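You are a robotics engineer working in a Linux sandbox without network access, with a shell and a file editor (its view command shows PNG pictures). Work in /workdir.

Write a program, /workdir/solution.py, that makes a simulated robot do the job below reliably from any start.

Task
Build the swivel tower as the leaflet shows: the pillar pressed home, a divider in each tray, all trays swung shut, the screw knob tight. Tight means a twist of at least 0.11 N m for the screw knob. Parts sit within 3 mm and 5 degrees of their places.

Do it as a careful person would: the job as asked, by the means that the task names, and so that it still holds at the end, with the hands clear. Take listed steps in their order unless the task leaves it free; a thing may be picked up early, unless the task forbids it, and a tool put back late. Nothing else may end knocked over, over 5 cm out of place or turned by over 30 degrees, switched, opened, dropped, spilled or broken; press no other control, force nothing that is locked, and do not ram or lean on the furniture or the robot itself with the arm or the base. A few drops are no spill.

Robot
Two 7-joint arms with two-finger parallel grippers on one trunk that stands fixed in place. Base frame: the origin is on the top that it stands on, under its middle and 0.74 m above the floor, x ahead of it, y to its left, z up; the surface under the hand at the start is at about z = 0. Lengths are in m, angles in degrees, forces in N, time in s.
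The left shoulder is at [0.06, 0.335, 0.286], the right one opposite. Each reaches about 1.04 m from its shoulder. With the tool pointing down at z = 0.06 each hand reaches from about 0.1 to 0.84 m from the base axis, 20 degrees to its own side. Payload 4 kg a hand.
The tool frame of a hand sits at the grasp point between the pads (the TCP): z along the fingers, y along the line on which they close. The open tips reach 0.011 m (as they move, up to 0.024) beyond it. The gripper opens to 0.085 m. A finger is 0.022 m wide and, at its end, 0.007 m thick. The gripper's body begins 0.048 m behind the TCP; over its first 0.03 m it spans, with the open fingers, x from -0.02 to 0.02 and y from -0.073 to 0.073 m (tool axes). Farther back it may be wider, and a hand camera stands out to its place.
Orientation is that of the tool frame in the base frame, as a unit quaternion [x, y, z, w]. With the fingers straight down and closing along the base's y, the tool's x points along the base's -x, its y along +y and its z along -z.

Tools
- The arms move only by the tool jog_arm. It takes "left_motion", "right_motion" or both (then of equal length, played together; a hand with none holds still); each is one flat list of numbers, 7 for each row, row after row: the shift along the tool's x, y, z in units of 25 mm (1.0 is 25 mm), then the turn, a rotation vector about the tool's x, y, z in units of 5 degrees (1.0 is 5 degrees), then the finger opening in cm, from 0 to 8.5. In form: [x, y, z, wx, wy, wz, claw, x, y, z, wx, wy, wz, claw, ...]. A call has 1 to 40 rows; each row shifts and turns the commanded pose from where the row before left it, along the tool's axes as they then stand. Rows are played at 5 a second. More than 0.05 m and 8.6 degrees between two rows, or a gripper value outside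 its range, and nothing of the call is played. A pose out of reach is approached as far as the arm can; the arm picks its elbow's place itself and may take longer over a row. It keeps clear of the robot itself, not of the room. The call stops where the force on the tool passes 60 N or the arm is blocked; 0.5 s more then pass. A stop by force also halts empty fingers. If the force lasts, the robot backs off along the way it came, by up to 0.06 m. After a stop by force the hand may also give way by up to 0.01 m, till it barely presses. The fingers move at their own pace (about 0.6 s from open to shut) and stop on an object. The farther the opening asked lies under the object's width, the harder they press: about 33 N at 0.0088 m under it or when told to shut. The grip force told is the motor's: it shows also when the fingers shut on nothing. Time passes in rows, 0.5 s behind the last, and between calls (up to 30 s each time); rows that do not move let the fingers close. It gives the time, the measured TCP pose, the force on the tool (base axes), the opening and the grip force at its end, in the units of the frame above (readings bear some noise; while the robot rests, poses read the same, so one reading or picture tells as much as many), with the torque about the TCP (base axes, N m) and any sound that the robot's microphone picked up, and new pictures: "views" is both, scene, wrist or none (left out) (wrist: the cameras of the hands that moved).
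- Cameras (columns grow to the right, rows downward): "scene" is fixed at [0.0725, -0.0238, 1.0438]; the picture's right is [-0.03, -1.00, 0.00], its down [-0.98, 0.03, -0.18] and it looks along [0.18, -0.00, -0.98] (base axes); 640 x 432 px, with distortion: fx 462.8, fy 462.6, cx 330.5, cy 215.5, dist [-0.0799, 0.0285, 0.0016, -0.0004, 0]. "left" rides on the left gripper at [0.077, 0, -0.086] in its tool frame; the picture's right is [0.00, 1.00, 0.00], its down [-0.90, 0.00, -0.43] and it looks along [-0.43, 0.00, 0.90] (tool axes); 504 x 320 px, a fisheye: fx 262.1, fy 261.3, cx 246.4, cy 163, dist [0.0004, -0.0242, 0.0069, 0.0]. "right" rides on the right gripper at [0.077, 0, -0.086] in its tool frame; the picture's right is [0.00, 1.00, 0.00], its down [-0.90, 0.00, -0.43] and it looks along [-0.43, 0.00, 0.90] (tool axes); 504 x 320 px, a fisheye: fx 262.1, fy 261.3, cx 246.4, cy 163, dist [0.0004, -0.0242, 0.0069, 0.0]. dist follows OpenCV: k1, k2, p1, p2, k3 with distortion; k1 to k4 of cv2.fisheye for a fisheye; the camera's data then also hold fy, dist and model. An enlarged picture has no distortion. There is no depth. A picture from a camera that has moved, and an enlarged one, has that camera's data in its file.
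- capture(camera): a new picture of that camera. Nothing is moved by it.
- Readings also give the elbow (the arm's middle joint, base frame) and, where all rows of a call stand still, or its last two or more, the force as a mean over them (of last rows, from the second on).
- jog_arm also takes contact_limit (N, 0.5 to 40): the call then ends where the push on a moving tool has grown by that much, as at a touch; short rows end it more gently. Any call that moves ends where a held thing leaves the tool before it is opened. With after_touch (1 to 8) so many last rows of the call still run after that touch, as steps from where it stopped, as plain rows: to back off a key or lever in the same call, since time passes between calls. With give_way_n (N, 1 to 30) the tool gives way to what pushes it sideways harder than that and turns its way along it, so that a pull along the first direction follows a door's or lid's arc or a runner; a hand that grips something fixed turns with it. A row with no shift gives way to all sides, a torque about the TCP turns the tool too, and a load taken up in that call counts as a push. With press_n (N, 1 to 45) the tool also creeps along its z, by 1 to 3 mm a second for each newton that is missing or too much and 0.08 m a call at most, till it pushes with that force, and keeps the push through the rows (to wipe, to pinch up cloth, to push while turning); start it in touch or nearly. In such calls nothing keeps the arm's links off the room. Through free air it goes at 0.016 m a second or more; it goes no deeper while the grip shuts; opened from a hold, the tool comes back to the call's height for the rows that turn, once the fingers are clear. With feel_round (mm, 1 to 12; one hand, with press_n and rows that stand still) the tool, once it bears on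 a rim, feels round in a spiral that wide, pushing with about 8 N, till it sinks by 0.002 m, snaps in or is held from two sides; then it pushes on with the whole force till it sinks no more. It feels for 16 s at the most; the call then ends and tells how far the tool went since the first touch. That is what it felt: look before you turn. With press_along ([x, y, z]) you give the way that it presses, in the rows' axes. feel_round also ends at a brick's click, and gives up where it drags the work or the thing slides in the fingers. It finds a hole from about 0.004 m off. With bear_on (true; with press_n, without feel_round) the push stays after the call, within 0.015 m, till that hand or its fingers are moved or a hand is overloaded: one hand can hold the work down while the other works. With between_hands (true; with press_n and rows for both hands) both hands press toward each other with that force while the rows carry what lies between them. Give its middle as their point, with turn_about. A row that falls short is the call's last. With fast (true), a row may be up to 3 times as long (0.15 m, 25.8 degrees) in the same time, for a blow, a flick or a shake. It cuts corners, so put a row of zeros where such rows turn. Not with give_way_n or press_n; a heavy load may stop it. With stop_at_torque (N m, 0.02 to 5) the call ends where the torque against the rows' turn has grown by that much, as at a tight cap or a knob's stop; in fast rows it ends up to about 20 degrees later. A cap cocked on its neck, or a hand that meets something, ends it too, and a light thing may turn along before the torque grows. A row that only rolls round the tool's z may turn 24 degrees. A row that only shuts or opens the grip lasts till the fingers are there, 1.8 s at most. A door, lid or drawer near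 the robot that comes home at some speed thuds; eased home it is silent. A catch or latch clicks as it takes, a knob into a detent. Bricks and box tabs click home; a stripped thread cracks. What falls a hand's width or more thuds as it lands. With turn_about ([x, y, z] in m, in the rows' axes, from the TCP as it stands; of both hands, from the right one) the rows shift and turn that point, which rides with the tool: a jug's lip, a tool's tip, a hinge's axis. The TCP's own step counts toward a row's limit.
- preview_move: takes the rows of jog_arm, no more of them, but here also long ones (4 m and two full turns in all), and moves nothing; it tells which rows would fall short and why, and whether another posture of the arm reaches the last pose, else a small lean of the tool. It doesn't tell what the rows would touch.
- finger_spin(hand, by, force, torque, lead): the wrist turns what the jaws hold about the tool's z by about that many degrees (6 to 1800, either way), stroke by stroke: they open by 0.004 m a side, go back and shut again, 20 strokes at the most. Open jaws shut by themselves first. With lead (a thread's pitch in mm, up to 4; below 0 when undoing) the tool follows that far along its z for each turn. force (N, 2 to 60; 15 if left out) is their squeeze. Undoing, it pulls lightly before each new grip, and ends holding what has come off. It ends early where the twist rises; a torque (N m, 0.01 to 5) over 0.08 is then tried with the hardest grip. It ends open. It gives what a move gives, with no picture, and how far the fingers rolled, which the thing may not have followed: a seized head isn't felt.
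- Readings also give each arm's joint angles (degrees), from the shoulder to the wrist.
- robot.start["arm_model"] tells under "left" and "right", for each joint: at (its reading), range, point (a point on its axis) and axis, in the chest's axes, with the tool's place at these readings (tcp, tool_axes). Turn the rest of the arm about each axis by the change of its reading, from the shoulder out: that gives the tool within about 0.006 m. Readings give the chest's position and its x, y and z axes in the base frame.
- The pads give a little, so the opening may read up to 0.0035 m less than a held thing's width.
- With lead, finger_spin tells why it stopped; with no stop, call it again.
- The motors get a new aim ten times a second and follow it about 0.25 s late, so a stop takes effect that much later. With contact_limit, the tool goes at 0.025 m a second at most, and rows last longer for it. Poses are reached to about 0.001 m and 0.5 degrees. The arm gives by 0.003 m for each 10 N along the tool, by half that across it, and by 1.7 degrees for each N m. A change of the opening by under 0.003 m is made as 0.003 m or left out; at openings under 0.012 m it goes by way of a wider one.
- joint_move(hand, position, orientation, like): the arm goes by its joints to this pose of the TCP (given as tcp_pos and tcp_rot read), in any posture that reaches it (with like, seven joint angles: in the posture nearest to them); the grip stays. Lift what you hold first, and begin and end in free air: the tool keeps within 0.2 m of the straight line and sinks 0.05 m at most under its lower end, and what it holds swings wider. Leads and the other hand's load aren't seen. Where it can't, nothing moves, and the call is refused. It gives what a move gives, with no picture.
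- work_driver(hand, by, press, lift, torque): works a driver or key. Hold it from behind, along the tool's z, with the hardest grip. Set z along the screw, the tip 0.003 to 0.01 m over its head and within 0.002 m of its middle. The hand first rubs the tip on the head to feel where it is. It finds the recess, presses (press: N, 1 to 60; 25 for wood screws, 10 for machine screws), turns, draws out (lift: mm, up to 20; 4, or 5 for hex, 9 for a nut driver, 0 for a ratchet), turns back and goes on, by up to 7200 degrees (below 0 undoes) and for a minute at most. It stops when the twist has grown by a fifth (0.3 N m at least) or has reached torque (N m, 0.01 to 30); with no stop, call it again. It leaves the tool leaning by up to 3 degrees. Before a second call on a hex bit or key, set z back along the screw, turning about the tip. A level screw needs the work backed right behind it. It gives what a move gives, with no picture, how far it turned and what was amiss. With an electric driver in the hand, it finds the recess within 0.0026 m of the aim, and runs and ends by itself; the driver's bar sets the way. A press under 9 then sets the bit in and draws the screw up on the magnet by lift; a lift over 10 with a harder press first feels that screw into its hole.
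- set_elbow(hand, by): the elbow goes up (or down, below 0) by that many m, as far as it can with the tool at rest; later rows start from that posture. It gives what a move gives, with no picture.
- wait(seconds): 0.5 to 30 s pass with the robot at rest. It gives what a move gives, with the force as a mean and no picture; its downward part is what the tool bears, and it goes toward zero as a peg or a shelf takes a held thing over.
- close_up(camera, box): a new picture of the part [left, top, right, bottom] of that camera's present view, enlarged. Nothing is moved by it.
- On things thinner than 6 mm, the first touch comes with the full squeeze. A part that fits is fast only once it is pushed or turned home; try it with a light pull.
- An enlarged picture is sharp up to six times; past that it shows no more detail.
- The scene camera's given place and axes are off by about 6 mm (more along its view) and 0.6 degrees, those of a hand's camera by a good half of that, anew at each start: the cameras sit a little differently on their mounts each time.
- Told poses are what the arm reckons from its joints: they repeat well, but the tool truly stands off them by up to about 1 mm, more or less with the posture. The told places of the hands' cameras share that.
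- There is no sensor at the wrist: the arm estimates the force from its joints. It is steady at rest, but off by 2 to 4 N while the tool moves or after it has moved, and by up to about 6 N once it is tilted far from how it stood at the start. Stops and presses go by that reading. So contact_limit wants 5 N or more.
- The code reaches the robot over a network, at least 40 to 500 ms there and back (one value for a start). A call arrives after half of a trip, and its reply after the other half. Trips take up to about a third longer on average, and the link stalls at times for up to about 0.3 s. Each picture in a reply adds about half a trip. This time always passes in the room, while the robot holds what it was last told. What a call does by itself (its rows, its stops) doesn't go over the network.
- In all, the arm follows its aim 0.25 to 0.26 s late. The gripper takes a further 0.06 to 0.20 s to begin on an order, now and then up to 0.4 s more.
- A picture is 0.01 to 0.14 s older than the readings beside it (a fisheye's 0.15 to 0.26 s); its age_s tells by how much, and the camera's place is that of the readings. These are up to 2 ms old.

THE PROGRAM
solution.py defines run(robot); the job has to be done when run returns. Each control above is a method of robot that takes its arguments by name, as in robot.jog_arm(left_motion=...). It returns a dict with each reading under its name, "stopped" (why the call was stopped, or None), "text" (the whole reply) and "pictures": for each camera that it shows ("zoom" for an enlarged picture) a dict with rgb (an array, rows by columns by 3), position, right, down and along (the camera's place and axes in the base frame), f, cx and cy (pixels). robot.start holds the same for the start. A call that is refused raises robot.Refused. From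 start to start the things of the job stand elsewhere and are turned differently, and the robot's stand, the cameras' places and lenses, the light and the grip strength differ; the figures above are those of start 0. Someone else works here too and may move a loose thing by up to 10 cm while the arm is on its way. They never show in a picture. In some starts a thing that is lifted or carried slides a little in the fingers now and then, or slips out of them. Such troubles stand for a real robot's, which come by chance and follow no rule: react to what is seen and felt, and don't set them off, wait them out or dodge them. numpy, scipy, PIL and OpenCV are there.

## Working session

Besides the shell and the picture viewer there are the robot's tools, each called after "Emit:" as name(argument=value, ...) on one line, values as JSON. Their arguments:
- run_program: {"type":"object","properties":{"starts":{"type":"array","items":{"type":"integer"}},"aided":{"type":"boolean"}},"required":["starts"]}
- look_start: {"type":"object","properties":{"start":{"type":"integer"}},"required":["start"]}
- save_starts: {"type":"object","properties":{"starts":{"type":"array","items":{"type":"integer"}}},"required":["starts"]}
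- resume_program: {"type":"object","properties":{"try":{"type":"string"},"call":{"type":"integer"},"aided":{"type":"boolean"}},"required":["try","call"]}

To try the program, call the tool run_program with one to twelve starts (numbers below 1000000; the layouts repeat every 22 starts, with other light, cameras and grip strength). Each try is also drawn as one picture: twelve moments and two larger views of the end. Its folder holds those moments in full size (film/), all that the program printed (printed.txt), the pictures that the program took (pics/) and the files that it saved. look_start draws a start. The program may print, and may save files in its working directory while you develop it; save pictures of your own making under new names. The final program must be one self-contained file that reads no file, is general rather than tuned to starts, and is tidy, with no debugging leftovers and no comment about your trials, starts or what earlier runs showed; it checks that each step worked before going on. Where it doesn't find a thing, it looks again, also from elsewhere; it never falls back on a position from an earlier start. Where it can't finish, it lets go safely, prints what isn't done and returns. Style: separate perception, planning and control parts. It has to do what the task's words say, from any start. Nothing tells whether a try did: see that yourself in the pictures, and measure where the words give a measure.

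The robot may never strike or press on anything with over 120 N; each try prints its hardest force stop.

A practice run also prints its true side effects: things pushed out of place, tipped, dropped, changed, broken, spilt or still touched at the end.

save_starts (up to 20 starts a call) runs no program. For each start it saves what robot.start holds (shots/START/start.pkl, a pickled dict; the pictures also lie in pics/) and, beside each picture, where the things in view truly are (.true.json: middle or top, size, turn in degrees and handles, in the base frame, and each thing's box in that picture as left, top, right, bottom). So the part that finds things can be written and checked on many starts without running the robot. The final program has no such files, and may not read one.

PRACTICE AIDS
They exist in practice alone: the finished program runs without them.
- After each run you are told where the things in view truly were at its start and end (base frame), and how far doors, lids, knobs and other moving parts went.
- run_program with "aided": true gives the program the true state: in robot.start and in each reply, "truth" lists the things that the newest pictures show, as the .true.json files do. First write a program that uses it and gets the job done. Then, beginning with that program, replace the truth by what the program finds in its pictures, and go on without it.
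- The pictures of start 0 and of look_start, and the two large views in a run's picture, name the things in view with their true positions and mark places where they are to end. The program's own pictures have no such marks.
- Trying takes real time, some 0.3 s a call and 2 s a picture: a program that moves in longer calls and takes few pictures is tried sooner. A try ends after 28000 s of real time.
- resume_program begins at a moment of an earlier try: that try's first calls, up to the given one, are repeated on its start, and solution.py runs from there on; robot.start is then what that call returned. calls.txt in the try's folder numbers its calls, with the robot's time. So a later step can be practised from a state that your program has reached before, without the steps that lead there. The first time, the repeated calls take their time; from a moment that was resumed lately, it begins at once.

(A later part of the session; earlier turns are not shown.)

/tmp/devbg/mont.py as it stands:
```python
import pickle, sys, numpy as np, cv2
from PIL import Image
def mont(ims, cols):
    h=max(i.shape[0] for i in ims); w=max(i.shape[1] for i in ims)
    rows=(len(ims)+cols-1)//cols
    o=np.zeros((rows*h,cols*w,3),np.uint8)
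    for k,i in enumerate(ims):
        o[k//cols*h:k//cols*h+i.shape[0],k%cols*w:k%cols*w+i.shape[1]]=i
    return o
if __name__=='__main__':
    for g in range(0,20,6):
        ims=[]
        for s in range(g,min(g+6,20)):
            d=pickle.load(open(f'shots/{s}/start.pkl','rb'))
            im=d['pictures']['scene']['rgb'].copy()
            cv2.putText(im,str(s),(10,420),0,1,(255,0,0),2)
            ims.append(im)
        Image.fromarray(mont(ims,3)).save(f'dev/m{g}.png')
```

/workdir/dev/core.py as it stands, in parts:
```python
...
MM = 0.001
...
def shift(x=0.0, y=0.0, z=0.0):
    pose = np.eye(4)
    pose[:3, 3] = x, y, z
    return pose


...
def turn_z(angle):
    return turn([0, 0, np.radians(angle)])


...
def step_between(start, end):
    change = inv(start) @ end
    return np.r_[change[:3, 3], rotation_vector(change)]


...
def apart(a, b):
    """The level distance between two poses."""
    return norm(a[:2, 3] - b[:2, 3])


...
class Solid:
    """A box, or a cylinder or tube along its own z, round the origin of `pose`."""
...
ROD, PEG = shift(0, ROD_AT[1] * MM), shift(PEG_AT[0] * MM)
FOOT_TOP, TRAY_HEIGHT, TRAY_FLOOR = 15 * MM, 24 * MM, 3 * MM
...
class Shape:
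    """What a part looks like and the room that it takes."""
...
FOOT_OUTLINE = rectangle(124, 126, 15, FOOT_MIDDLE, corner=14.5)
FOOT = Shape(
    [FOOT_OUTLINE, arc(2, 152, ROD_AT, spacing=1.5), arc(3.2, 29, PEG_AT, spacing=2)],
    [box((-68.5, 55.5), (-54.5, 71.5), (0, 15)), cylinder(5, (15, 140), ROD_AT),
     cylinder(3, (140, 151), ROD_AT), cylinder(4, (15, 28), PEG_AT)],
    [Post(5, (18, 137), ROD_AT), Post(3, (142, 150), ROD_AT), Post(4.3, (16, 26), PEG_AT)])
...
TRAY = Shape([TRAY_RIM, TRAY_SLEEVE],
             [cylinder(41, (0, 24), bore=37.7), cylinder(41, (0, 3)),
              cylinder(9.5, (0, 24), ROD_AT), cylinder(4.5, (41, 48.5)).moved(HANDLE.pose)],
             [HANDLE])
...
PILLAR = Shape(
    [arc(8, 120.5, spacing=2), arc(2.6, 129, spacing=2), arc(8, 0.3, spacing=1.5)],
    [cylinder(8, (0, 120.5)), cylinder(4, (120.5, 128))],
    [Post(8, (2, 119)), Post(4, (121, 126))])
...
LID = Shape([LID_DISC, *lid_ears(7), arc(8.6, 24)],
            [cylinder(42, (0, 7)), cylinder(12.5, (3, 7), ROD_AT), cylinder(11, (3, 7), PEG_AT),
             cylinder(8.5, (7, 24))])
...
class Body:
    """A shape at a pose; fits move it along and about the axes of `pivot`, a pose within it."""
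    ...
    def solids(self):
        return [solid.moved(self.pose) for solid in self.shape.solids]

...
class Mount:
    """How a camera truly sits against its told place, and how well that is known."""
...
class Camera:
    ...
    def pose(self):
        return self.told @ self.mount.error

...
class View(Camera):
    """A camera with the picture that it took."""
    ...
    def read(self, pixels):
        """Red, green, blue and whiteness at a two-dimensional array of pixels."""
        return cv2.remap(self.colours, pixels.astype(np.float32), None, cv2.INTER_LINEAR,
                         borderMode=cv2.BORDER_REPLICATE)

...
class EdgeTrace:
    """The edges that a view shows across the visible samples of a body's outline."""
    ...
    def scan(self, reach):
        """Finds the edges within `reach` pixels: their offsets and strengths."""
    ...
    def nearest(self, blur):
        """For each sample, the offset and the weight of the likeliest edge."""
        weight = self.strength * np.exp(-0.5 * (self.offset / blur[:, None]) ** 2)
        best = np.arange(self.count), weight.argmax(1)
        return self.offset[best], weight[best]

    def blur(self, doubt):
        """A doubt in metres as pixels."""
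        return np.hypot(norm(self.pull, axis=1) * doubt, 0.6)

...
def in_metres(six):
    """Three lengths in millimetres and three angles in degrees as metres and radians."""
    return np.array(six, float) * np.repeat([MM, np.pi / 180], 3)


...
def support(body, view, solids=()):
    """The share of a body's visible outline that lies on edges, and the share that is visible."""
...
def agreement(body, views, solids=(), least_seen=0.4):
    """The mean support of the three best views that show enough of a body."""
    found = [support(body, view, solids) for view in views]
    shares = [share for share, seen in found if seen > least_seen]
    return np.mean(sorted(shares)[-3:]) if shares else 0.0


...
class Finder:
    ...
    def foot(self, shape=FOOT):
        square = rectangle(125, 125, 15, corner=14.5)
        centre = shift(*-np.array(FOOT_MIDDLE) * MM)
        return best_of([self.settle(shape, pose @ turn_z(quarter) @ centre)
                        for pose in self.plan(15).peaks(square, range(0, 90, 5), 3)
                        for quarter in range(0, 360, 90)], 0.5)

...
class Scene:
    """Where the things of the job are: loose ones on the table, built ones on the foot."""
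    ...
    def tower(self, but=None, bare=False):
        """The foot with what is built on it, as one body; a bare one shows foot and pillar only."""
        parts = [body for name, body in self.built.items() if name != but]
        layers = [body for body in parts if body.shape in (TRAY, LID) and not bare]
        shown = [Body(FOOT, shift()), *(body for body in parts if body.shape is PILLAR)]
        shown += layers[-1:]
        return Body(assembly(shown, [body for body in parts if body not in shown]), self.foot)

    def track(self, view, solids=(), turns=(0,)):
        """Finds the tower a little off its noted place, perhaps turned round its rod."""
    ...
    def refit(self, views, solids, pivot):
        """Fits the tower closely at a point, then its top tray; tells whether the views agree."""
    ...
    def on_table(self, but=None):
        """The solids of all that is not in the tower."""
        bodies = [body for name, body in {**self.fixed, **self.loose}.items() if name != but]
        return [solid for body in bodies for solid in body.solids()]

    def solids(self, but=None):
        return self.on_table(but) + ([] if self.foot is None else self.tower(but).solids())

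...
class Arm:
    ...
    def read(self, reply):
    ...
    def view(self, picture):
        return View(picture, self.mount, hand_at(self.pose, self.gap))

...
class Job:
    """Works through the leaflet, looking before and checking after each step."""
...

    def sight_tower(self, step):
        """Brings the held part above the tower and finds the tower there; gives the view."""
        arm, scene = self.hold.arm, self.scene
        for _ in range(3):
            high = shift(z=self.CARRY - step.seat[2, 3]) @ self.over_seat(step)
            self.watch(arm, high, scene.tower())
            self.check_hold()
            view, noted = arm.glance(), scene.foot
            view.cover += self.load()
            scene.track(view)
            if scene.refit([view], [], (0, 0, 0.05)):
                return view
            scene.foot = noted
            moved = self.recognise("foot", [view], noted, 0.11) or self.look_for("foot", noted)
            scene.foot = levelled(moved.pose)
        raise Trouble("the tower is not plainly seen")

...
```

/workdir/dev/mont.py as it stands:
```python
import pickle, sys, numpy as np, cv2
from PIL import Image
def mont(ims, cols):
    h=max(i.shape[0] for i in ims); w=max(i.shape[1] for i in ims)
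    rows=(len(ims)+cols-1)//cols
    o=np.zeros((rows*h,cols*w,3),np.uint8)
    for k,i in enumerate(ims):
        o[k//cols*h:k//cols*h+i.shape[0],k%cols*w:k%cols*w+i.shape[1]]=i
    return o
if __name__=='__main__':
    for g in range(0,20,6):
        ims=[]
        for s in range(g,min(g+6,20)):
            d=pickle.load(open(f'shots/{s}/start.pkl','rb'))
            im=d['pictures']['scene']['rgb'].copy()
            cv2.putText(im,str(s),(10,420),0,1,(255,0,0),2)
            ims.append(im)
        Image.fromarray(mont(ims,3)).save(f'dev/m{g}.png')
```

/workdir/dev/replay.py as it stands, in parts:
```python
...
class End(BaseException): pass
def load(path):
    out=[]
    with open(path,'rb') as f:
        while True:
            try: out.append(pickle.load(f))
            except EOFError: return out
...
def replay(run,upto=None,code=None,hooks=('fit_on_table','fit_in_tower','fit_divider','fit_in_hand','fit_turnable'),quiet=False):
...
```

View /workdir/dev/v.png

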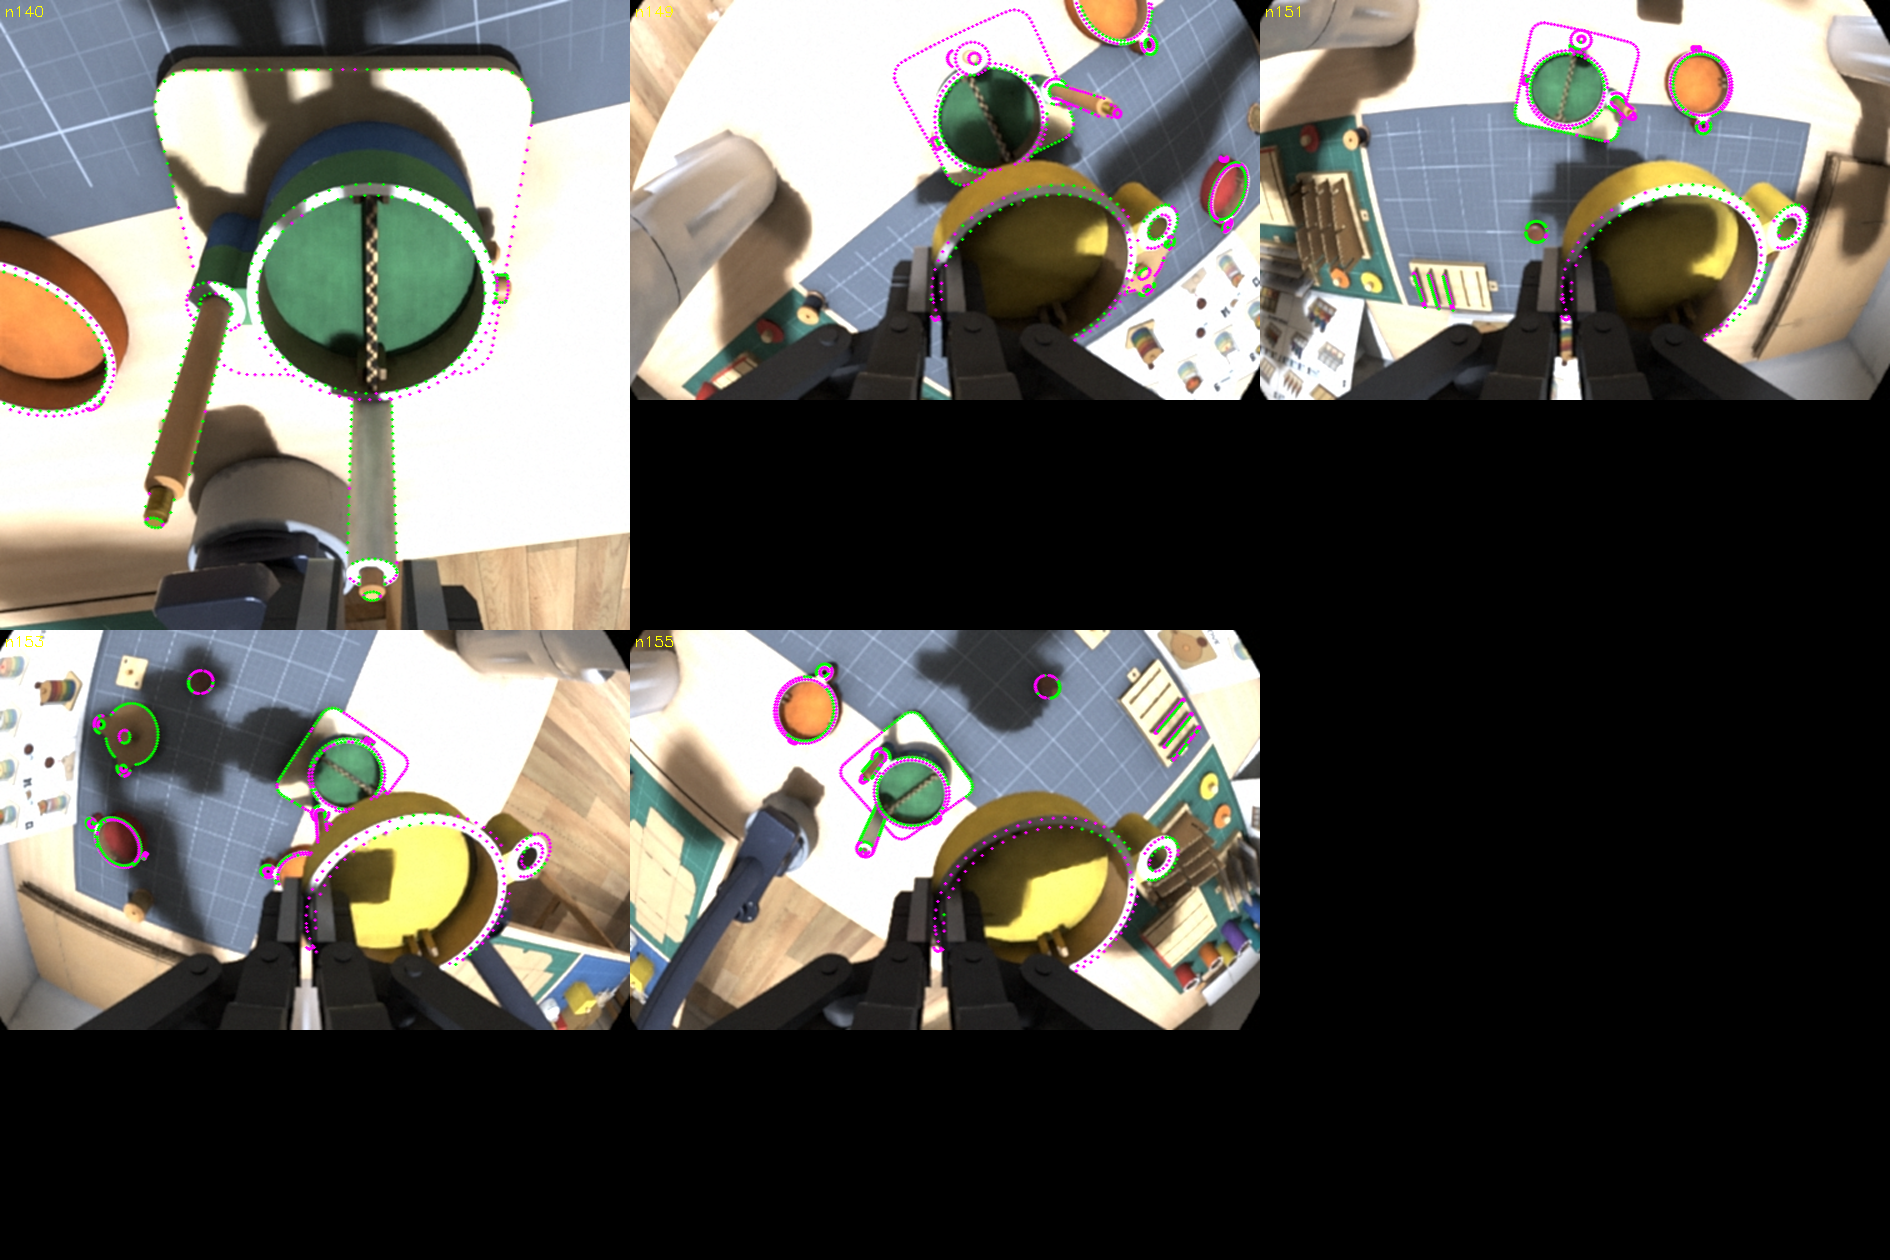

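```bash
cd /workdir/dev; cat > gl.py <<'E'
from replay import *; import glob,os
for f in sorted(glob.glob('/workdir/runs/0[23]*/log.pkl')):
    L=load(f); S={'left':[],'right':[]}
    for name,kw,r in L:
        if name=='capture' and len(S[kw['camera']])<14:
            im=cv2.imdecode(r['pictures'][kw['camera']]['rgb'],cv2.IMREAD_COLOR); S[kw['camera']].append((im.min(2)>245).mean())
    v=[np.max(S[s]) if S[s] else 0 for s in S]
    if max(v)>0.08: print(f.split('/')[3],np.round(v,2),np.round([np.median(S[s]) for s in S],2))
E
OMP_NUM_THREADS=1 python3 gl.py; ls ../runs | wc -l; df -h /workdir | tail -1; cat util.py
```

```text
020_start14 [0.   0.11] [0. 0.]
020_start19 [0.03 0.13] [0.   0.09]
022_start19 [0.03 0.13] [0.   0.09]
027_start28 [0.02 0.08] [0.   0.04]
027_start31 [0.02 0.1 ] [0.   0.02]
035_start89 [0.29 0.06] [0.15 0.  ]
035_start96 [0.04 0.11] [0.01 0.  ]
150
/dev/vda        252G   11G   71G  14% /
import pickle,sys,json,time; sys.path.insert(0,'/workdir/dev')
from core import *
from mont import mont; from PIL import Image
np.set_printoptions(precision=3,suppress=True,linewidth=200)
def save(ims,cols=3,f='/workdir/dev/v.png'): Image.fromarray(mont(ims,cols)).save(f)
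def overlay(view,bodies,solids=(),scale=2,crop=None,label='',gain=1.0):
    im=cv2.resize(np.clip(view.picture['rgb']*gain,0,255).astype(np.uint8),None,fx=scale,fy=scale,interpolation=cv2.INTER_CUBIC)
    allp=[]
    for b in bodies:
        oth=[s for o in bodies if o is not b for s in o.solids()]
        t=EdgeTrace(b,view,[*solids,*oth])
        if t.count<1: continue
        bl=t.blur(0.4*MM); t.scan(2*bl.max()); off,w=t.nearest(bl)
        for p,ww in zip(t.pixels,w):
            cv2.circle(im,tuple(np.rint(((p+0.5)*scale-0.5)*8).astype(int)),8,(0,255,0) if ww>0.4 else (255,0,255),-1,cv2.LINE_AA,3)
        allp.append(t.pixels)
    if crop and allp:
        c=(np.vstack(allp).min(0)+np.vstack(allp).max(0))/2*scale
        x,y=np.clip(c-crop/2,0,np.maximum(np.array(im.shape[1::-1])-crop,0)).astype(int); im=im[y:y+crop,x:x+crop].copy()
    cv2.putText(im,label,(4,16),0,0.5,(255,255,0),1)
    return im
OFF={'tower foot':(6.5,-8.5),'tower lid':(9.5,-11)}
def true_pose(t):
    off=OFF.get(t['name'],(0,-6.5) if 'tray' in t['name'] else (0,0))
    return shift(t['centre'][0],t['centre'][1],t['foot_top_z'][0])@turn_z(t['yaw'])@shift(off[0]*MM,off[1]*MM)
def shape_of(n):
    return TRAY if 'tray' in n else {'tower foot':FOOT,'tower lid':LID,'white pillar':PILLAR,'white divider':DIVIDER,'screw knob':KNOB}.get(n)
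def zoom(path,mount=None):
    p=pickle.load(open(path,'rb'))
    cover=[s.moved(p['tool']) for s in hand_solids(p['gap'])+finger_solids(p['gap'])] if 'tool' in p else []
    return View(p,mount or Mount(0.004,0.4),cover)
def fitdims(make,p0,items,doubts=(1.5,1,0.7,0.5,0.3,0.25,0.2,0.2),solids=(),prior=3.0):
    """items: (pose, view); make(p)->Shape with constant sample count"""
    p=np.array(p0,float)
    for d in doubts:
        A=np.eye(len(p))/prior**2; b=A@(np.array(p0)-p); ws=[]
        for pose,v in items:
            sh=make(p); t=EdgeTrace(Body(sh,pose),v,solids)
            if t.count<3: continue
            eye=place(inv(pose),v.pose[:3,3]); S=sh.samples(eye)[:,:3]
            idx=[np.argmin(norm(S-l,axis=1)) for l in t.local]
            bl=t.blur(d*MM); t.scan(2.5*bl.max()); off,w=t.nearest(bl); ws.append(w.mean())
            J=[]
            for k in range(len(p)):
                q=p.copy(); q[k]+=1e-4; S2=make(q).samples(eye)[:,:3]
                if len(S2)!=len(S): q[k]-=2e-4; S2=2*S-make(q).samples(eye)[:,:3]
                J.append((t.pull*((S2-S)[idx]@pose[:3,:3].T)).sum(1)/1e-4)
            J=np.array(J).T; w=w/t.blur(0.2*MM)**2
            A+=J.T@(J*w[:,None]); b+=J.T@(off*w)
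        p+=np.linalg.solve(A,b)
    return p,np.sqrt(np.diag(inv(A))),np.array(ws)
```

```bash
cd /workdir/dev; cat > mktower.py <<'E'
"""mktower.py RUN...: saves every tower view (track calls) with the scene before and after"""
from replay import *; import replay as R, os
mod=R.module; st={}
def pack(m,sc):
    name=lambda s:[k for k in('TRAY','LID','KNOB','PILLAR','DIVIDER','RACK','STAND') if getattr(m,k) is s][0]
    return dict(foot=sc.foot.copy(),**{k:{n:(name(b.shape),b.pose.copy()) for n,b in getattr(sc,k).items()} for k in('fixed','loose','built')})
def module(path):
    m=mod(path); f=m.Scene.track; i0=m.Job.__init__; g=m.Scene.refit
    def init(s,r): i0(s,r); st['job']=s
    m.Job.__init__=init
    S=lambda L:[(x.pose,x.half,x.round,x.bore) for x in L]
    def tr(s,v,solids=(),turns=(0,)):
        c=sys._getframe(1).f_code.co_name; before=pack(m,s); r=f(s,v,solids,turns)
        if c=='sight_tower':
            out.append(dict(run=run,n=st['job'].robot.n,pic=dict(v.picture,rgb=cv2.imencode('.png',v.picture['rgb'])[1]),mount=v.mount.error.copy(),cover=S(v.cover),before=before))
        return r
    m.Scene.track=tr
    def stop(*a): raise End('knob')
    m.Job.start_knob=stop
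    return m
R.module=module
os.makedirs('data/tower',exist_ok=True)
for run in sys.argv[1:]:
    out=[]
    replay(run,None,hooks=(),quiet=True); pickle.dump(out,open(f'data/tower/{run}.pkl','wb')); print(run,len(out),flush=True)
E
export OMP_NUM_THREADS=1; time (python3 mktower.py 035_start89 035_start96 035_start92 035_start90 & python3 mktower.py 027_start31 027_start28 035_start97; wait)
```

```text
027_start31 13
035_start89 7
027_start28 13
035_start96 13
035_start92 13
035_start90 13
035_start97 15
real	5m57.178s
user	11m26.703s
sys	0m3.093s
```

```bash
cd /workdir/dev; cat > td.py <<'E'
from util import *; import glob, core
def data():
    out=[]
    for f in sorted(glob.glob('/workdir/dev/data/tower/*.pkl')): out+=pickle.load(open(f,'rb'))
    return out
def view_of(d):
    v=View(dict(d['pic'],rgb=cv2.imdecode(d['pic']['rgb'],cv2.IMREAD_COLOR)),Mount(d['mount'])); v.cover=[Solid(*s) for s in d['cover']]; return v
def scene_of(d):
    sc=Scene(); S=d['before']; sc.foot=S['foot']
    for k in('fixed','loose','built'): setattr(sc,k,{n:Body(getattr(core,s),p) for n,(s,p) in S[k].items()})
    return sc
if __name__=='__main__':
  for d in data():
    v,sc=view_of(d),scene_of(d); f0=sc.foot; sc.track(v); ok=sc.refit([v],[],(0,0,0.05)); T=sc.tower().solids()+sc.on_table()
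    def sup(shape,pose=shift()): return '%.2f/%.2f'%support(Body(shape,sc.foot@pose),v,T)
    top=[b for b in sc.built.values() if b.shape in(TRAY,LID)]
    print(d['run'][-7:],d['n'],ok,'bare %.2f'%agreement(sc.tower(bare=True),[v],sc.on_table(),0.1),'full %.2f'%agreement(sc.tower(),[v],sc.on_table(),0.1),'outline',sup(Shape([FOOT_OUTLINE],[])),'rod',sup(Shape(FOOT.edges[1:],[],FOOT.curved)),'pillar',sup(PILLAR,PEG@shift(z=FOOT_TOP)),'top',top and sup(top[-1].shape,top[-1].pose),(step_between(f0,sc.foot)/in_metres([1]*6)).round(1)[[0,1,2,5]])
E
OMP_NUM_THREADS=1 python3 td.py
```

```text
start28 22 True bare 0.70 full 0.70 outline 0.90/0.98 rod 0.47/1.00 pillar 0.03/0.84 top [] [ 0.1  0.6  0.4 -0.1]
start28 64 True bare 0.67 full 0.67 outline 0.93/0.74 rod 0.52/0.50 pillar 0.53/0.77 top [] [ 0.9  0.8 -0.4  0.1]
start28 84 True bare 0.61 full 0.66 outline 0.81/0.91 rod 0.45/0.61 pillar 0.47/0.64 top 0.74/0.83 [-0.8 -0.2 -0.2 -0. ]
start28 109 True bare 0.60 full 0.64 outline 0.64/0.57 rod 0.54/0.46 pillar 0.60/0.50 top 0.68/0.67 [-0.3 -1.8  0.4  0.1]
start28 133 True bare 0.61 full 0.68 outline 0.78/0.89 rod 0.45/0.57 pillar 0.49/0.59 top 0.78/0.84 [-0.1  1.7 -0.3  0.3]
start28 153 True bare 0.67 full 0.69 outline 0.83/0.83 rod 0.51/0.57 pillar 0.55/0.39 top 0.71/0.83 [-0.2  0.4 -0.   0.1]
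start28 173 True bare 0.67 full 0.69 outline 0.87/0.87 rod 0.42/0.45 pillar 0.55/0.59 top 0.72/0.84 [ 0.2 -0.2 -0.  -0. ]
start28 215 True bare 0.67 full 0.66 outline 0.87/0.75 rod 0.48/0.45 pillar 0.50/0.39 top 0.65/0.68 [0.2 0.1 0.5 0. ]
start28 260 True bare 0.65 full 0.67 outline 0.82/0.61 rod 0.36/0.33 pillar 0.56/0.31 top 0.69/0.68 [ 0.7  0.4  0.2 -0.2]
start28 279 True bare 0.55 full 0.60 outline 0.83/0.56 rod 0.22/0.32 pillar 0.42/0.50 top 0.66/0.79 [ 0.3 -0.4  0.3  0.2]
start28 300 True bare 0.60 full 0.63 outline 0.89/0.58 rod 0.28/0.22 pillar 0.41/0.51 top 0.67/0.83 [-0.5  0.3 -0.   0.2]
start28 320 True bare 0.59 full 0.62 outline 0.91/0.45 rod 0.25/0.16 pillar 0.39/0.44 top 0.66/0.50 [ 1.3 -0.3  0.2 -0.3]
start28 352 True bare 0.57 full 0.61 outline 0.72/0.64 rod 0.41/0.20 pillar 0.46/0.60 top 0.68/0.84 [ 0.9 -0.6 -0.2  0.9]
start31 18 True bare 0.74 full 0.74 outline 0.91/0.67 rod 0.37/0.37 pillar 0.01/0.87 top [] [-0.1 -0.6 -0.1 -0. ]
start31 36 True bare 0.65 full 0.65 outline 0.79/0.43 rod 0.60/0.78 pillar 0.62/0.84 top [] [-0.4 -1.1  0.1  0.2]
start31 56 True bare 0.64 full 0.63 outline 0.78/0.91 rod 0.61/0.69 pillar 0.51/0.71 top 0.60/0.84 [-0.2 -0.2  0.1 -0. ]
start31 78 True bare 0.70 full 0.66 outline 0.86/0.84 rod 0.58/0.69 pillar 0.63/0.78 top 0.58/0.71 [ 0.2 -0.2  0.3 -0. ]
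start31 98 True bare 0.61 full 0.64 outline 0.75/0.90 rod 0.42/0.57 pillar 0.55/0.64 top 0.70/0.83 [ 0.9 -0.1  0.8 -0.1]
start31 117 True bare 0.67 full 0.69 outline 0.83/0.81 rod 0.31/0.16 pillar 0.56/0.61 top 0.72/0.60 [-0.6 -0.2 -0.2 -0.1]
start31 137 True bare 0.61 full 0.63 outline 0.80/0.80 rod 0.44/0.45 pillar 0.47/0.54 top 0.65/0.82 [ 0.5 -0.1 -0.4 -0.3]
start31 157 True bare 0.63 full 0.69 outline 0.83/0.64 rod 0.52/0.37 pillar 0.52/0.67 top 0.78/0.59 [ 0.3  0.6 -0.1  0.1]
start31 180 True bare 0.63 full 0.63 outline 0.84/0.77 rod 0.48/0.33 pillar 0.44/0.54 top 0.62/0.83 [ 0.4 -0.5 -0.2  0. ]
start31 199 True bare 0.65 full 0.65 outline 0.87/0.64 rod 0.40/0.33 pillar 0.58/0.75 top 0.63/0.47 [ 0.  -0.3  0.6 -0.1]
start31 219 True bare 0.59 full 0.70 outline 0.84/0.58 rod 0.41/0.22 pillar 0.34/0.38 top 0.78/0.86 [ 0.5  0.3 -0.2 -0.1]
start31 239 True bare 0.70 full 0.69 outline 0.86/0.53 rod 0.39/0.22 pillar 0.63/0.39 top 0.68/0.56 [0.  0.3 0.4 0.3]
start31 270 True bare 0.71 full 0.58 outline 0.83/0.67 rod 0.34/0.20 pillar 0.59/0.14 top 0.46/0.98 [1.7 1.  0.2 0.2]
start89 20 True bare 0.57 full 0.57 outline 0.71/0.98 rod 0.40/0.94 pillar 0.03/0.83 top [] [ 0.8 -0.  -1.5 -0.4]
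start89 51 True bare 0.49 full 0.49 outline 0.50/0.75 rod 0.57/0.78 pillar 0.43/0.88 top [] [-0.5  1.4  0.9  0.5]
start89 74 False bare 0.35 full 0.33 outline 0.30/0.92 rod 0.42/0.57 pillar 0.38/0.76 top 0.31/0.83 [ 0.9 -0.7  0.5 -0. ]
start89 89 True bare 0.42 full 0.41 outline 0.34/0.92 rod 0.52/0.57 pillar 0.46/0.79 top 0.38/0.82 [ 0.1 -0.4  0.4  0. ]
start89 109 True bare 0.65 full 0.62 outline 0.55/0.74 rod 0.80/0.16 pillar 0.72/0.79 top 0.56/0.64 [-0.8  0.1 -0.5 -0.1]
start89 130 True bare 0.53 full 0.48 outline 0.44/0.80 rod 0.60/0.57 pillar 0.58/0.61 top 0.42/0.84 [ 1.9  0.1  0.2 -0. ]
start89 149 False bare 0.30 full 0.37 outline 0.22/0.85 rod 0.51/0.57 pillar 0.24/0.38 top 0.46/0.78 [-0.7 -0.4 -0.5  0.3]
start90 22 True bare 0.71 full 0.71 outline 0.75/0.98 rod 0.65/0.94 pillar 0.02/0.41 top [] [ 0.9 -0.2 -1.5 -0.2]
start90 41 True bare 0.72 full 0.72 outline 0.68/0.75 rod 0.83/0.78 pillar 0.68/0.86 top [] [ 0.3  0.9 -0.5 -0.1]
start90 65 True bare 0.69 full 0.68 outline 0.71/0.84 rod 0.65/0.61 pillar 0.69/0.79 top 0.67/0.83 [ 0.  -0.8 -0.1 -0.1]
start90 87 True bare 0.72 full 0.70 outline 0.57/0.81 rod 0.80/0.69 pillar 0.80/0.75 top 0.68/0.83 [-0.3  0.9 -0.4  0. ]
start90 108 True bare 0.67 full 0.69 outline 0.61/0.80 rod 0.79/0.57 pillar 0.66/0.61 top 0.71/0.84 [ 0.6 -0.9 -0.  -0.1]
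start90 139 True bare 0.66 full 0.66 outline 0.69/0.88 rod 0.70/0.57 pillar 0.53/0.33 top 0.66/0.83 [-1.  -0.  -1.   0.1]
start90 159 True bare 0.63 full 0.66 outline 0.56/0.66 rod 0.68/0.45 pillar 0.66/0.51 top 0.71/0.83 [ 0.6 -0.2 -0.1 -0.1]
start90 179 True bare 0.62 full 0.65 outline 0.62/0.66 rod 0.76/0.16 pillar 0.59/0.53 top 0.70/0.60 [-1.2  0.7 -1.1  0.1]
start90 199 True bare 0.65 full 0.66 outline 0.65/0.76 rod 0.57/0.33 pillar 0.67/0.56 top 0.67/0.83 [ 0.6  0.3 -0.4 -0. ]
start90 218 True bare 0.63 full 0.62 outline 0.60/0.52 rod 0.61/0.33 pillar 0.65/0.52 top 0.62/0.84 [-0.4  0.1 -1.   0.1]
start90 238 True bare 0.66 full 0.73 outline 0.73/0.58 rod 0.55/0.22 pillar 0.62/0.39 top 0.79/0.85 [0.6 0.  0.3 0. ]
start90 257 True bare 0.57 full 0.67 outline 0.57/0.52 rod 0.62/0.22 pillar 0.55/0.37 top 0.79/0.56 [-0.2 -0.1 -0.1 -0.1]
start90 275 True bare 0.64 full 0.55 outline 0.72/0.66 rod 0.42/0.20 pillar 0.60/0.41 top 0.42/0.79 [ 0.4 -0.4  0.3  0.1]
start92 22 True bare 0.68 full 0.68 outline 0.81/1.00 rod 0.53/0.94 pillar 0.00/0.41 top [] [-0.5 -0.7 -0.9  0. ]
start92 41 True bare 0.52 full 0.52 outline 0.65/0.74 rod 0.42/0.78 pillar 0.44/0.38 top [] [-0.5 -1.   0.4  0.3]
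start92 63 True bare 0.54 full 0.58 outline 0.62/0.93 rod 0.53/0.69 pillar 0.45/0.70 top 0.66/0.79 [ 0.4 -0.3  0.2 -0.1]
start92 98 True bare 0.60 full 0.62 outline 0.72/0.76 rod 0.53/0.69 pillar 0.54/0.78 top 0.65/0.83 [-1.1  0.7  0.7  0. ]
start92 119 True bare 0.53 full 0.60 outline 0.71/0.72 rod 0.45/0.57 pillar 0.40/0.61 top 0.70/0.78 [ 0.6  0.1 -0.6 -0. ]
start92 140 True bare 0.60 full 0.60 outline 0.74/0.77 rod 0.50/0.37 pillar 0.49/0.69 top 0.60/0.72 [-0.1  0.5  0.4  0.1]
start92 161 True bare 0.43 full 0.56 outline 0.56/0.35 rod 0.38/0.45 pillar 0.38/0.51 top 0.69/0.78 [-0.1 -0.4 -0.3 -0.1]
start92 183 True bare 0.51 full 0.59 outline 0.67/0.66 rod 0.32/0.45 pillar 0.42/0.34 top 0.67/0.83 [ 0.3  0.6 -1.1 -0.1]
start92 204 True bare 0.54 full 0.58 outline 0.66/0.58 rod 0.38/0.33 pillar 0.49/0.40 top 0.62/0.78 [-0.1  1.   0.9 -0.2]
start92 224 True bare 0.49 full 0.53 outline 0.60/0.66 rod 0.29/0.33 pillar 0.44/0.38 top 0.59/0.67 [ 0.5  0.6  0.2 -0.1]
start92 244 True bare 0.55 full 0.61 outline 0.68/0.56 rod 0.27/0.22 pillar 0.51/0.40 top 0.66/0.74 [ 0.8  0.  -0.1 -0. ]
start92 267 True bare 0.41 full 0.61 outline 0.60/0.41 rod 0.31/0.22 pillar 0.24/0.33 top 0.76/0.78 [ 1.  -1.  -1.   0.1]
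start92 285 True bare 0.57 full 0.48 outline 0.73/0.52 rod 0.64/0.20 pillar 0.43/0.56 top 0.38/0.98 [0.3 1.5 0.1 0.2]
start96 20 True bare 0.55 full 0.55 outline 0.59/1.00 rod 0.43/0.37 pillar 0.01/0.87 top [] [ 2.1 -1.2  0.5 -0.3]
start96 39 True bare 0.66 full 0.66 outline 0.52/0.70 rod 0.77/0.78 pillar 0.70/0.56 top [] [-0.5 -0.1 -0.3  0.2]
start96 61 True bare 0.63 full 0.64 outline 0.61/0.85 rod 0.67/0.58 pillar 0.63/0.79 top 0.66/0.83 [ 0.1 -0.1 -0.2 -0. ]
start96 84 True bare 0.61 full 0.61 outline 0.55/0.83 rod 0.64/0.69 pillar 0.66/0.79 top 0.60/0.83 [-1.5 -1.8  1.2  0.1]
start96 106 True bare 0.57 full 0.61 outline 0.54/0.81 rod 0.55/0.57 pillar 0.62/0.61 top 0.66/0.83 [ 2.4  1.9 -0.2  0. ]
start96 151 True bare 0.63 full 0.64 outline 0.64/0.77 rod 0.59/0.37 pillar 0.65/0.70 top 0.64/0.73 [-0.5 -0.8  0.   0.1]
start96 197 True bare 0.56 full 0.60 outline 0.50/0.37 rod 0.53/0.45 pillar 0.62/0.51 top 0.63/0.83 [-0.3 -0.1 -1.2 -0.1]
start96 217 True bare 0.46 full 0.55 outline 0.45/0.59 rod 0.34/0.20 pillar 0.49/0.52 top 0.68/0.60 [-1.5 -1.3  0.6 -0.2]
start96 237 True bare 0.51 full 0.53 outline 0.57/0.70 rod 0.45/0.33 pillar 0.46/0.49 top 0.56/0.83 [ 1.3  0.4  0.  -0.2]
start96 257 True bare 0.53 full 0.55 outline 0.55/0.52 rod 0.48/0.33 pillar 0.54/0.48 top 0.57/0.84 [ 0.1  0.3 -0.8 -0.1]
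start96 328 True bare 0.55 full 0.60 outline 0.70/0.53 rod 0.36/0.22 pillar 0.45/0.39 top 0.64/0.85 [ 0.7  0.   0.1 -0.1]
start96 348 True bare 0.40 full 0.53 outline 0.35/0.36 rod 0.42/0.22 pillar 0.43/0.45 top 0.63/0.81 [ 2.2  0.7 -0.7  0.9]
start96 379 True bare 0.53 full 0.54 outline 0.55/0.61 rod 0.35/0.20 pillar 0.56/0.59 top 0.56/0.73 [-1.3 -1.8 -0.1  0.3]
start97 18 True bare 0.75 full 0.75 outline 0.92/0.67 rod 0.37/0.37 pillar 0.01/0.87 top [] [-0.3 -0.2 -0.  -0.1]
start97 36 True bare 0.64 full 0.64 outline 0.76/0.43 rod 0.61/0.78 pillar 0.61/0.84 top [] [-0.5 -1.   0.1  0. ]
start97 56 True bare 0.61 full 0.62 outline 0.71/0.91 rod 0.61/0.69 pillar 0.51/0.70 top 0.62/0.84 [-0.   0.1  0.3 -0.1]
start97 77 True bare 0.74 full 0.69 outline 0.86/0.74 rod 0.64/0.65 pillar 0.69/0.77 top 0.62/0.75 [-0.1 -0.6 -0.  -0. ]
start97 97 True bare 0.60 full 0.64 outline 0.75/0.91 rod 0.45/0.57 pillar 0.50/0.63 top 0.70/0.83 [ 0.5 -0.2  0.3 -0.1]
start97 118 True bare 0.66 full 0.71 outline 0.79/0.79 rod 0.54/0.18 pillar 0.54/0.56 top 0.77/0.60 [-0.6 -0.2 -0.2 -0.1]
start97 138 True bare 0.50 full 0.59 outline 0.69/0.79 rod 0.27/0.45 pillar 0.41/0.54 top 0.69/0.81 [ 1.3 -0.7  0.3 -0.4]
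start97 165 True bare 0.59 full 0.62 outline 0.70/0.66 rod 0.62/0.45 pillar 0.43/0.51 top 0.65/0.84 [-0.7  0.5 -0.9  0.3]
start97 185 True bare 0.70 full 0.71 outline 0.87/0.62 rod 0.59/0.45 pillar 0.61/0.66 top 0.73/0.60 [-0.3  0.1 -0.1  0.3]
start97 207 True bare 0.64 full 0.66 outline 0.84/0.75 rod 0.42/0.33 pillar 0.50/0.54 top 0.68/0.84 [ 0.8 -0.6  0.  -0.2]
start97 226 True bare 0.66 full 0.68 outline 0.84/0.65 rod 0.37/0.33 pillar 0.62/0.74 top 0.74/0.48 [ 0.4  0.5  0.5 -0. ]
start97 275 True bare 0.65 full 0.69 outline 0.79/0.56 rod 0.33/0.22 pillar 0.60/0.37 top 0.73/0.83 [ 0.   0.3  0.1 -0.2]
start97 294 True bare 0.67 full 0.75 outline 0.91/0.52 rod 0.30/0.22 pillar 0.52/0.39 top 0.85/0.56 [ 0.6  0.4  0.  -0.1]
start97 314 True bare 0.65 full 0.72 outline 0.78/0.26 rod 0.65/0.22 pillar 0.58/0.39 top 0.76/0.78 [-0.1 -0.3  0.4  0.2]
start97 385 True bare 0.71 full 0.64 outline 0.84/0.66 rod 0.51/0.20 pillar 0.38/0.14 top 0.58/0.98 [-0.2 -0.2  0.1  0.2]
```

```bash
cd /workdir/dev; cat > td2.py <<'E'
from td import *
def parts(body,view,solids):
    t=EdgeTrace(body,view,solids)
    if t.count<6 or t.count/t.total<0.1: return np.zeros(1),np.zeros(1)
    b=t.blur(0.4*MM); t.scan(2*b.max()); w=t.nearest(b)[1]
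    low=view.read(t.pixels+np.array([-1,0,1])[:,None,None]*t.normal*2*b[:,None])[...,3].min(0)
    return w,low
rng=np.random.default_rng(1); out=[]
for k,d in enumerate(data()):
    v=view_of(d)
    for j in range(3 if '89' not in d['run'] else 12):
        sc=scene_of(d); f0=sc.foot
        if j: a=rng.uniform(0,6.28); r=rng.uniform(0.035,0.1); sc.foot=shift(r*np.cos(a),r*np.sin(a))@f0@turn_z(rng.uniform(-10,10))
        f1=sc.foot; sc.track(v); sc.refit([v],[],(0,0,0.05))
        out.append(dict(run=d['run'],n=d['n'],null=apart(sc.foot,f0)>0.008,moved=apart(sc.foot,f1),bare=parts(sc.tower(bare=True),v,sc.on_table()),full=parts(sc.tower(),v,sc.on_table())))
pickle.dump(out,open('/tmp/td2.pkl','wb'))
E
cat > td3.py <<'E'
import pickle,numpy as np; np.set_printoptions(precision=2,suppress=True,linewidth=200)
O=pickle.load(open('/tmp/td2.pkl','rb'))
for lim,g in((300,1),(245,0.3),(235,0.3),(220,0.3),(235,0.15)):
  for key in('bare','full','max','mean'):
    def s(o):
        f=lambda w,low:np.average(w,weights=np.where(low>lim,g,1))
        a,b=f(*o['bare']),f(*o['full']); return dict(bare=a,full=b,max=max(a,b),mean=(a+b)/2)[key]
    print(lim,g,key,'true',np.sort([s(o) for o in O if not o['null']])[:7],'null',np.sort([s(o) for o in O if o['null']])[::-1][:7], np.median([s(o) for o in O if o['null']]).round(2))
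E
time OMP_NUM_THREADS=1 python3 td2.py; python3 td3.py
```

```text
300 1 bare true [0.3  0.35 0.4  0.41 0.42 0.43 0.46] null [0.33 0.26 0.25 0.25 0.23 0.22 0.21] 0.1
300 1 full true [0.33 0.37 0.41 0.48 0.48 0.49 0.52] null [0.33 0.26 0.25 0.22 0.19 0.19 0.19] 0.08
300 1 max true [0.35 0.37 0.42 0.49 0.52 0.53 0.53] null [0.33 0.26 0.25 0.25 0.23 0.22 0.21] 0.1
300 1 mean true [0.34 0.34 0.42 0.47 0.49 0.5  0.5 ] null [0.33 0.26 0.25 0.22 0.2  0.19 0.19] 0.09
245 0.3 bare true [0.37 0.4  0.41 0.43 0.44 0.46 0.47] null [0.33 0.27 0.26 0.25 0.25 0.24 0.24] 0.1
245 0.3 full true [0.41 0.43 0.46 0.48 0.51 0.52 0.52] null [0.33 0.27 0.26 0.25 0.24 0.22 0.19] 0.08
245 0.3 max true [0.43 0.44 0.47 0.52 0.52 0.53 0.53] null [0.33 0.27 0.26 0.25 0.25 0.24 0.24] 0.1
245 0.3 mean true [0.4  0.42 0.46 0.47 0.5  0.5  0.51] null [0.33 0.27 0.26 0.25 0.24 0.22 0.2 ] 0.09
235 0.3 bare true [0.4  0.41 0.42 0.43 0.46 0.46 0.49] null [0.34 0.29 0.26 0.25 0.25 0.25 0.25] 0.1
235 0.3 full true [0.42 0.47 0.48 0.49 0.52 0.52 0.52] null [0.34 0.29 0.26 0.25 0.25 0.23 0.19] 0.08
235 0.3 max true [0.46 0.47 0.51 0.52 0.52 0.53 0.53] null [0.34 0.29 0.26 0.25 0.25 0.25 0.25] 0.1
235 0.3 mean true [0.44 0.44 0.47 0.5  0.5  0.5  0.51] null [0.34 0.29 0.26 0.25 0.25 0.23 0.21] 0.09
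220 0.3 bare true [0.4  0.41 0.43 0.43 0.46 0.47 0.49] null [0.37 0.3  0.26 0.25 0.25 0.25 0.25] 0.1
220 0.3 full true [0.43 0.47 0.48 0.51 0.52 0.53 0.53] null [0.37 0.3  0.26 0.25 0.25 0.23 0.2 ] 0.08
220 0.3 max true [0.46 0.47 0.52 0.53 0.53 0.53 0.54] null [0.37 0.3  0.26 0.25 0.25 0.25 0.25] 0.1
220 0.3 mean true [0.45 0.45 0.47 0.5  0.51 0.51 0.51] null [0.37 0.3  0.26 0.25 0.25 0.23 0.21] 0.09
235 0.15 bare true [0.4  0.41 0.43 0.46 0.46 0.49 0.49] null [0.35 0.34 0.31 0.27 0.26 0.25 0.25] 0.1
235 0.15 full true [0.45 0.48 0.49 0.51 0.52 0.53 0.53] null [0.35 0.31 0.27 0.26 0.25 0.24 0.23] 0.08
235 0.15 max true [0.49 0.49 0.52 0.53 0.53 0.53 0.53] null [0.35 0.34 0.31 0.27 0.26 0.25 0.25] 0.1
235 0.15 mean true [0.47 0.47 0.48 0.5  0.5  0.51 0.51] null [0.35 0.31 0.29 0.27 0.26 0.25 0.23] 0.09
real	0m51.780s
user	0m50.536s
sys	0m1.232s
```

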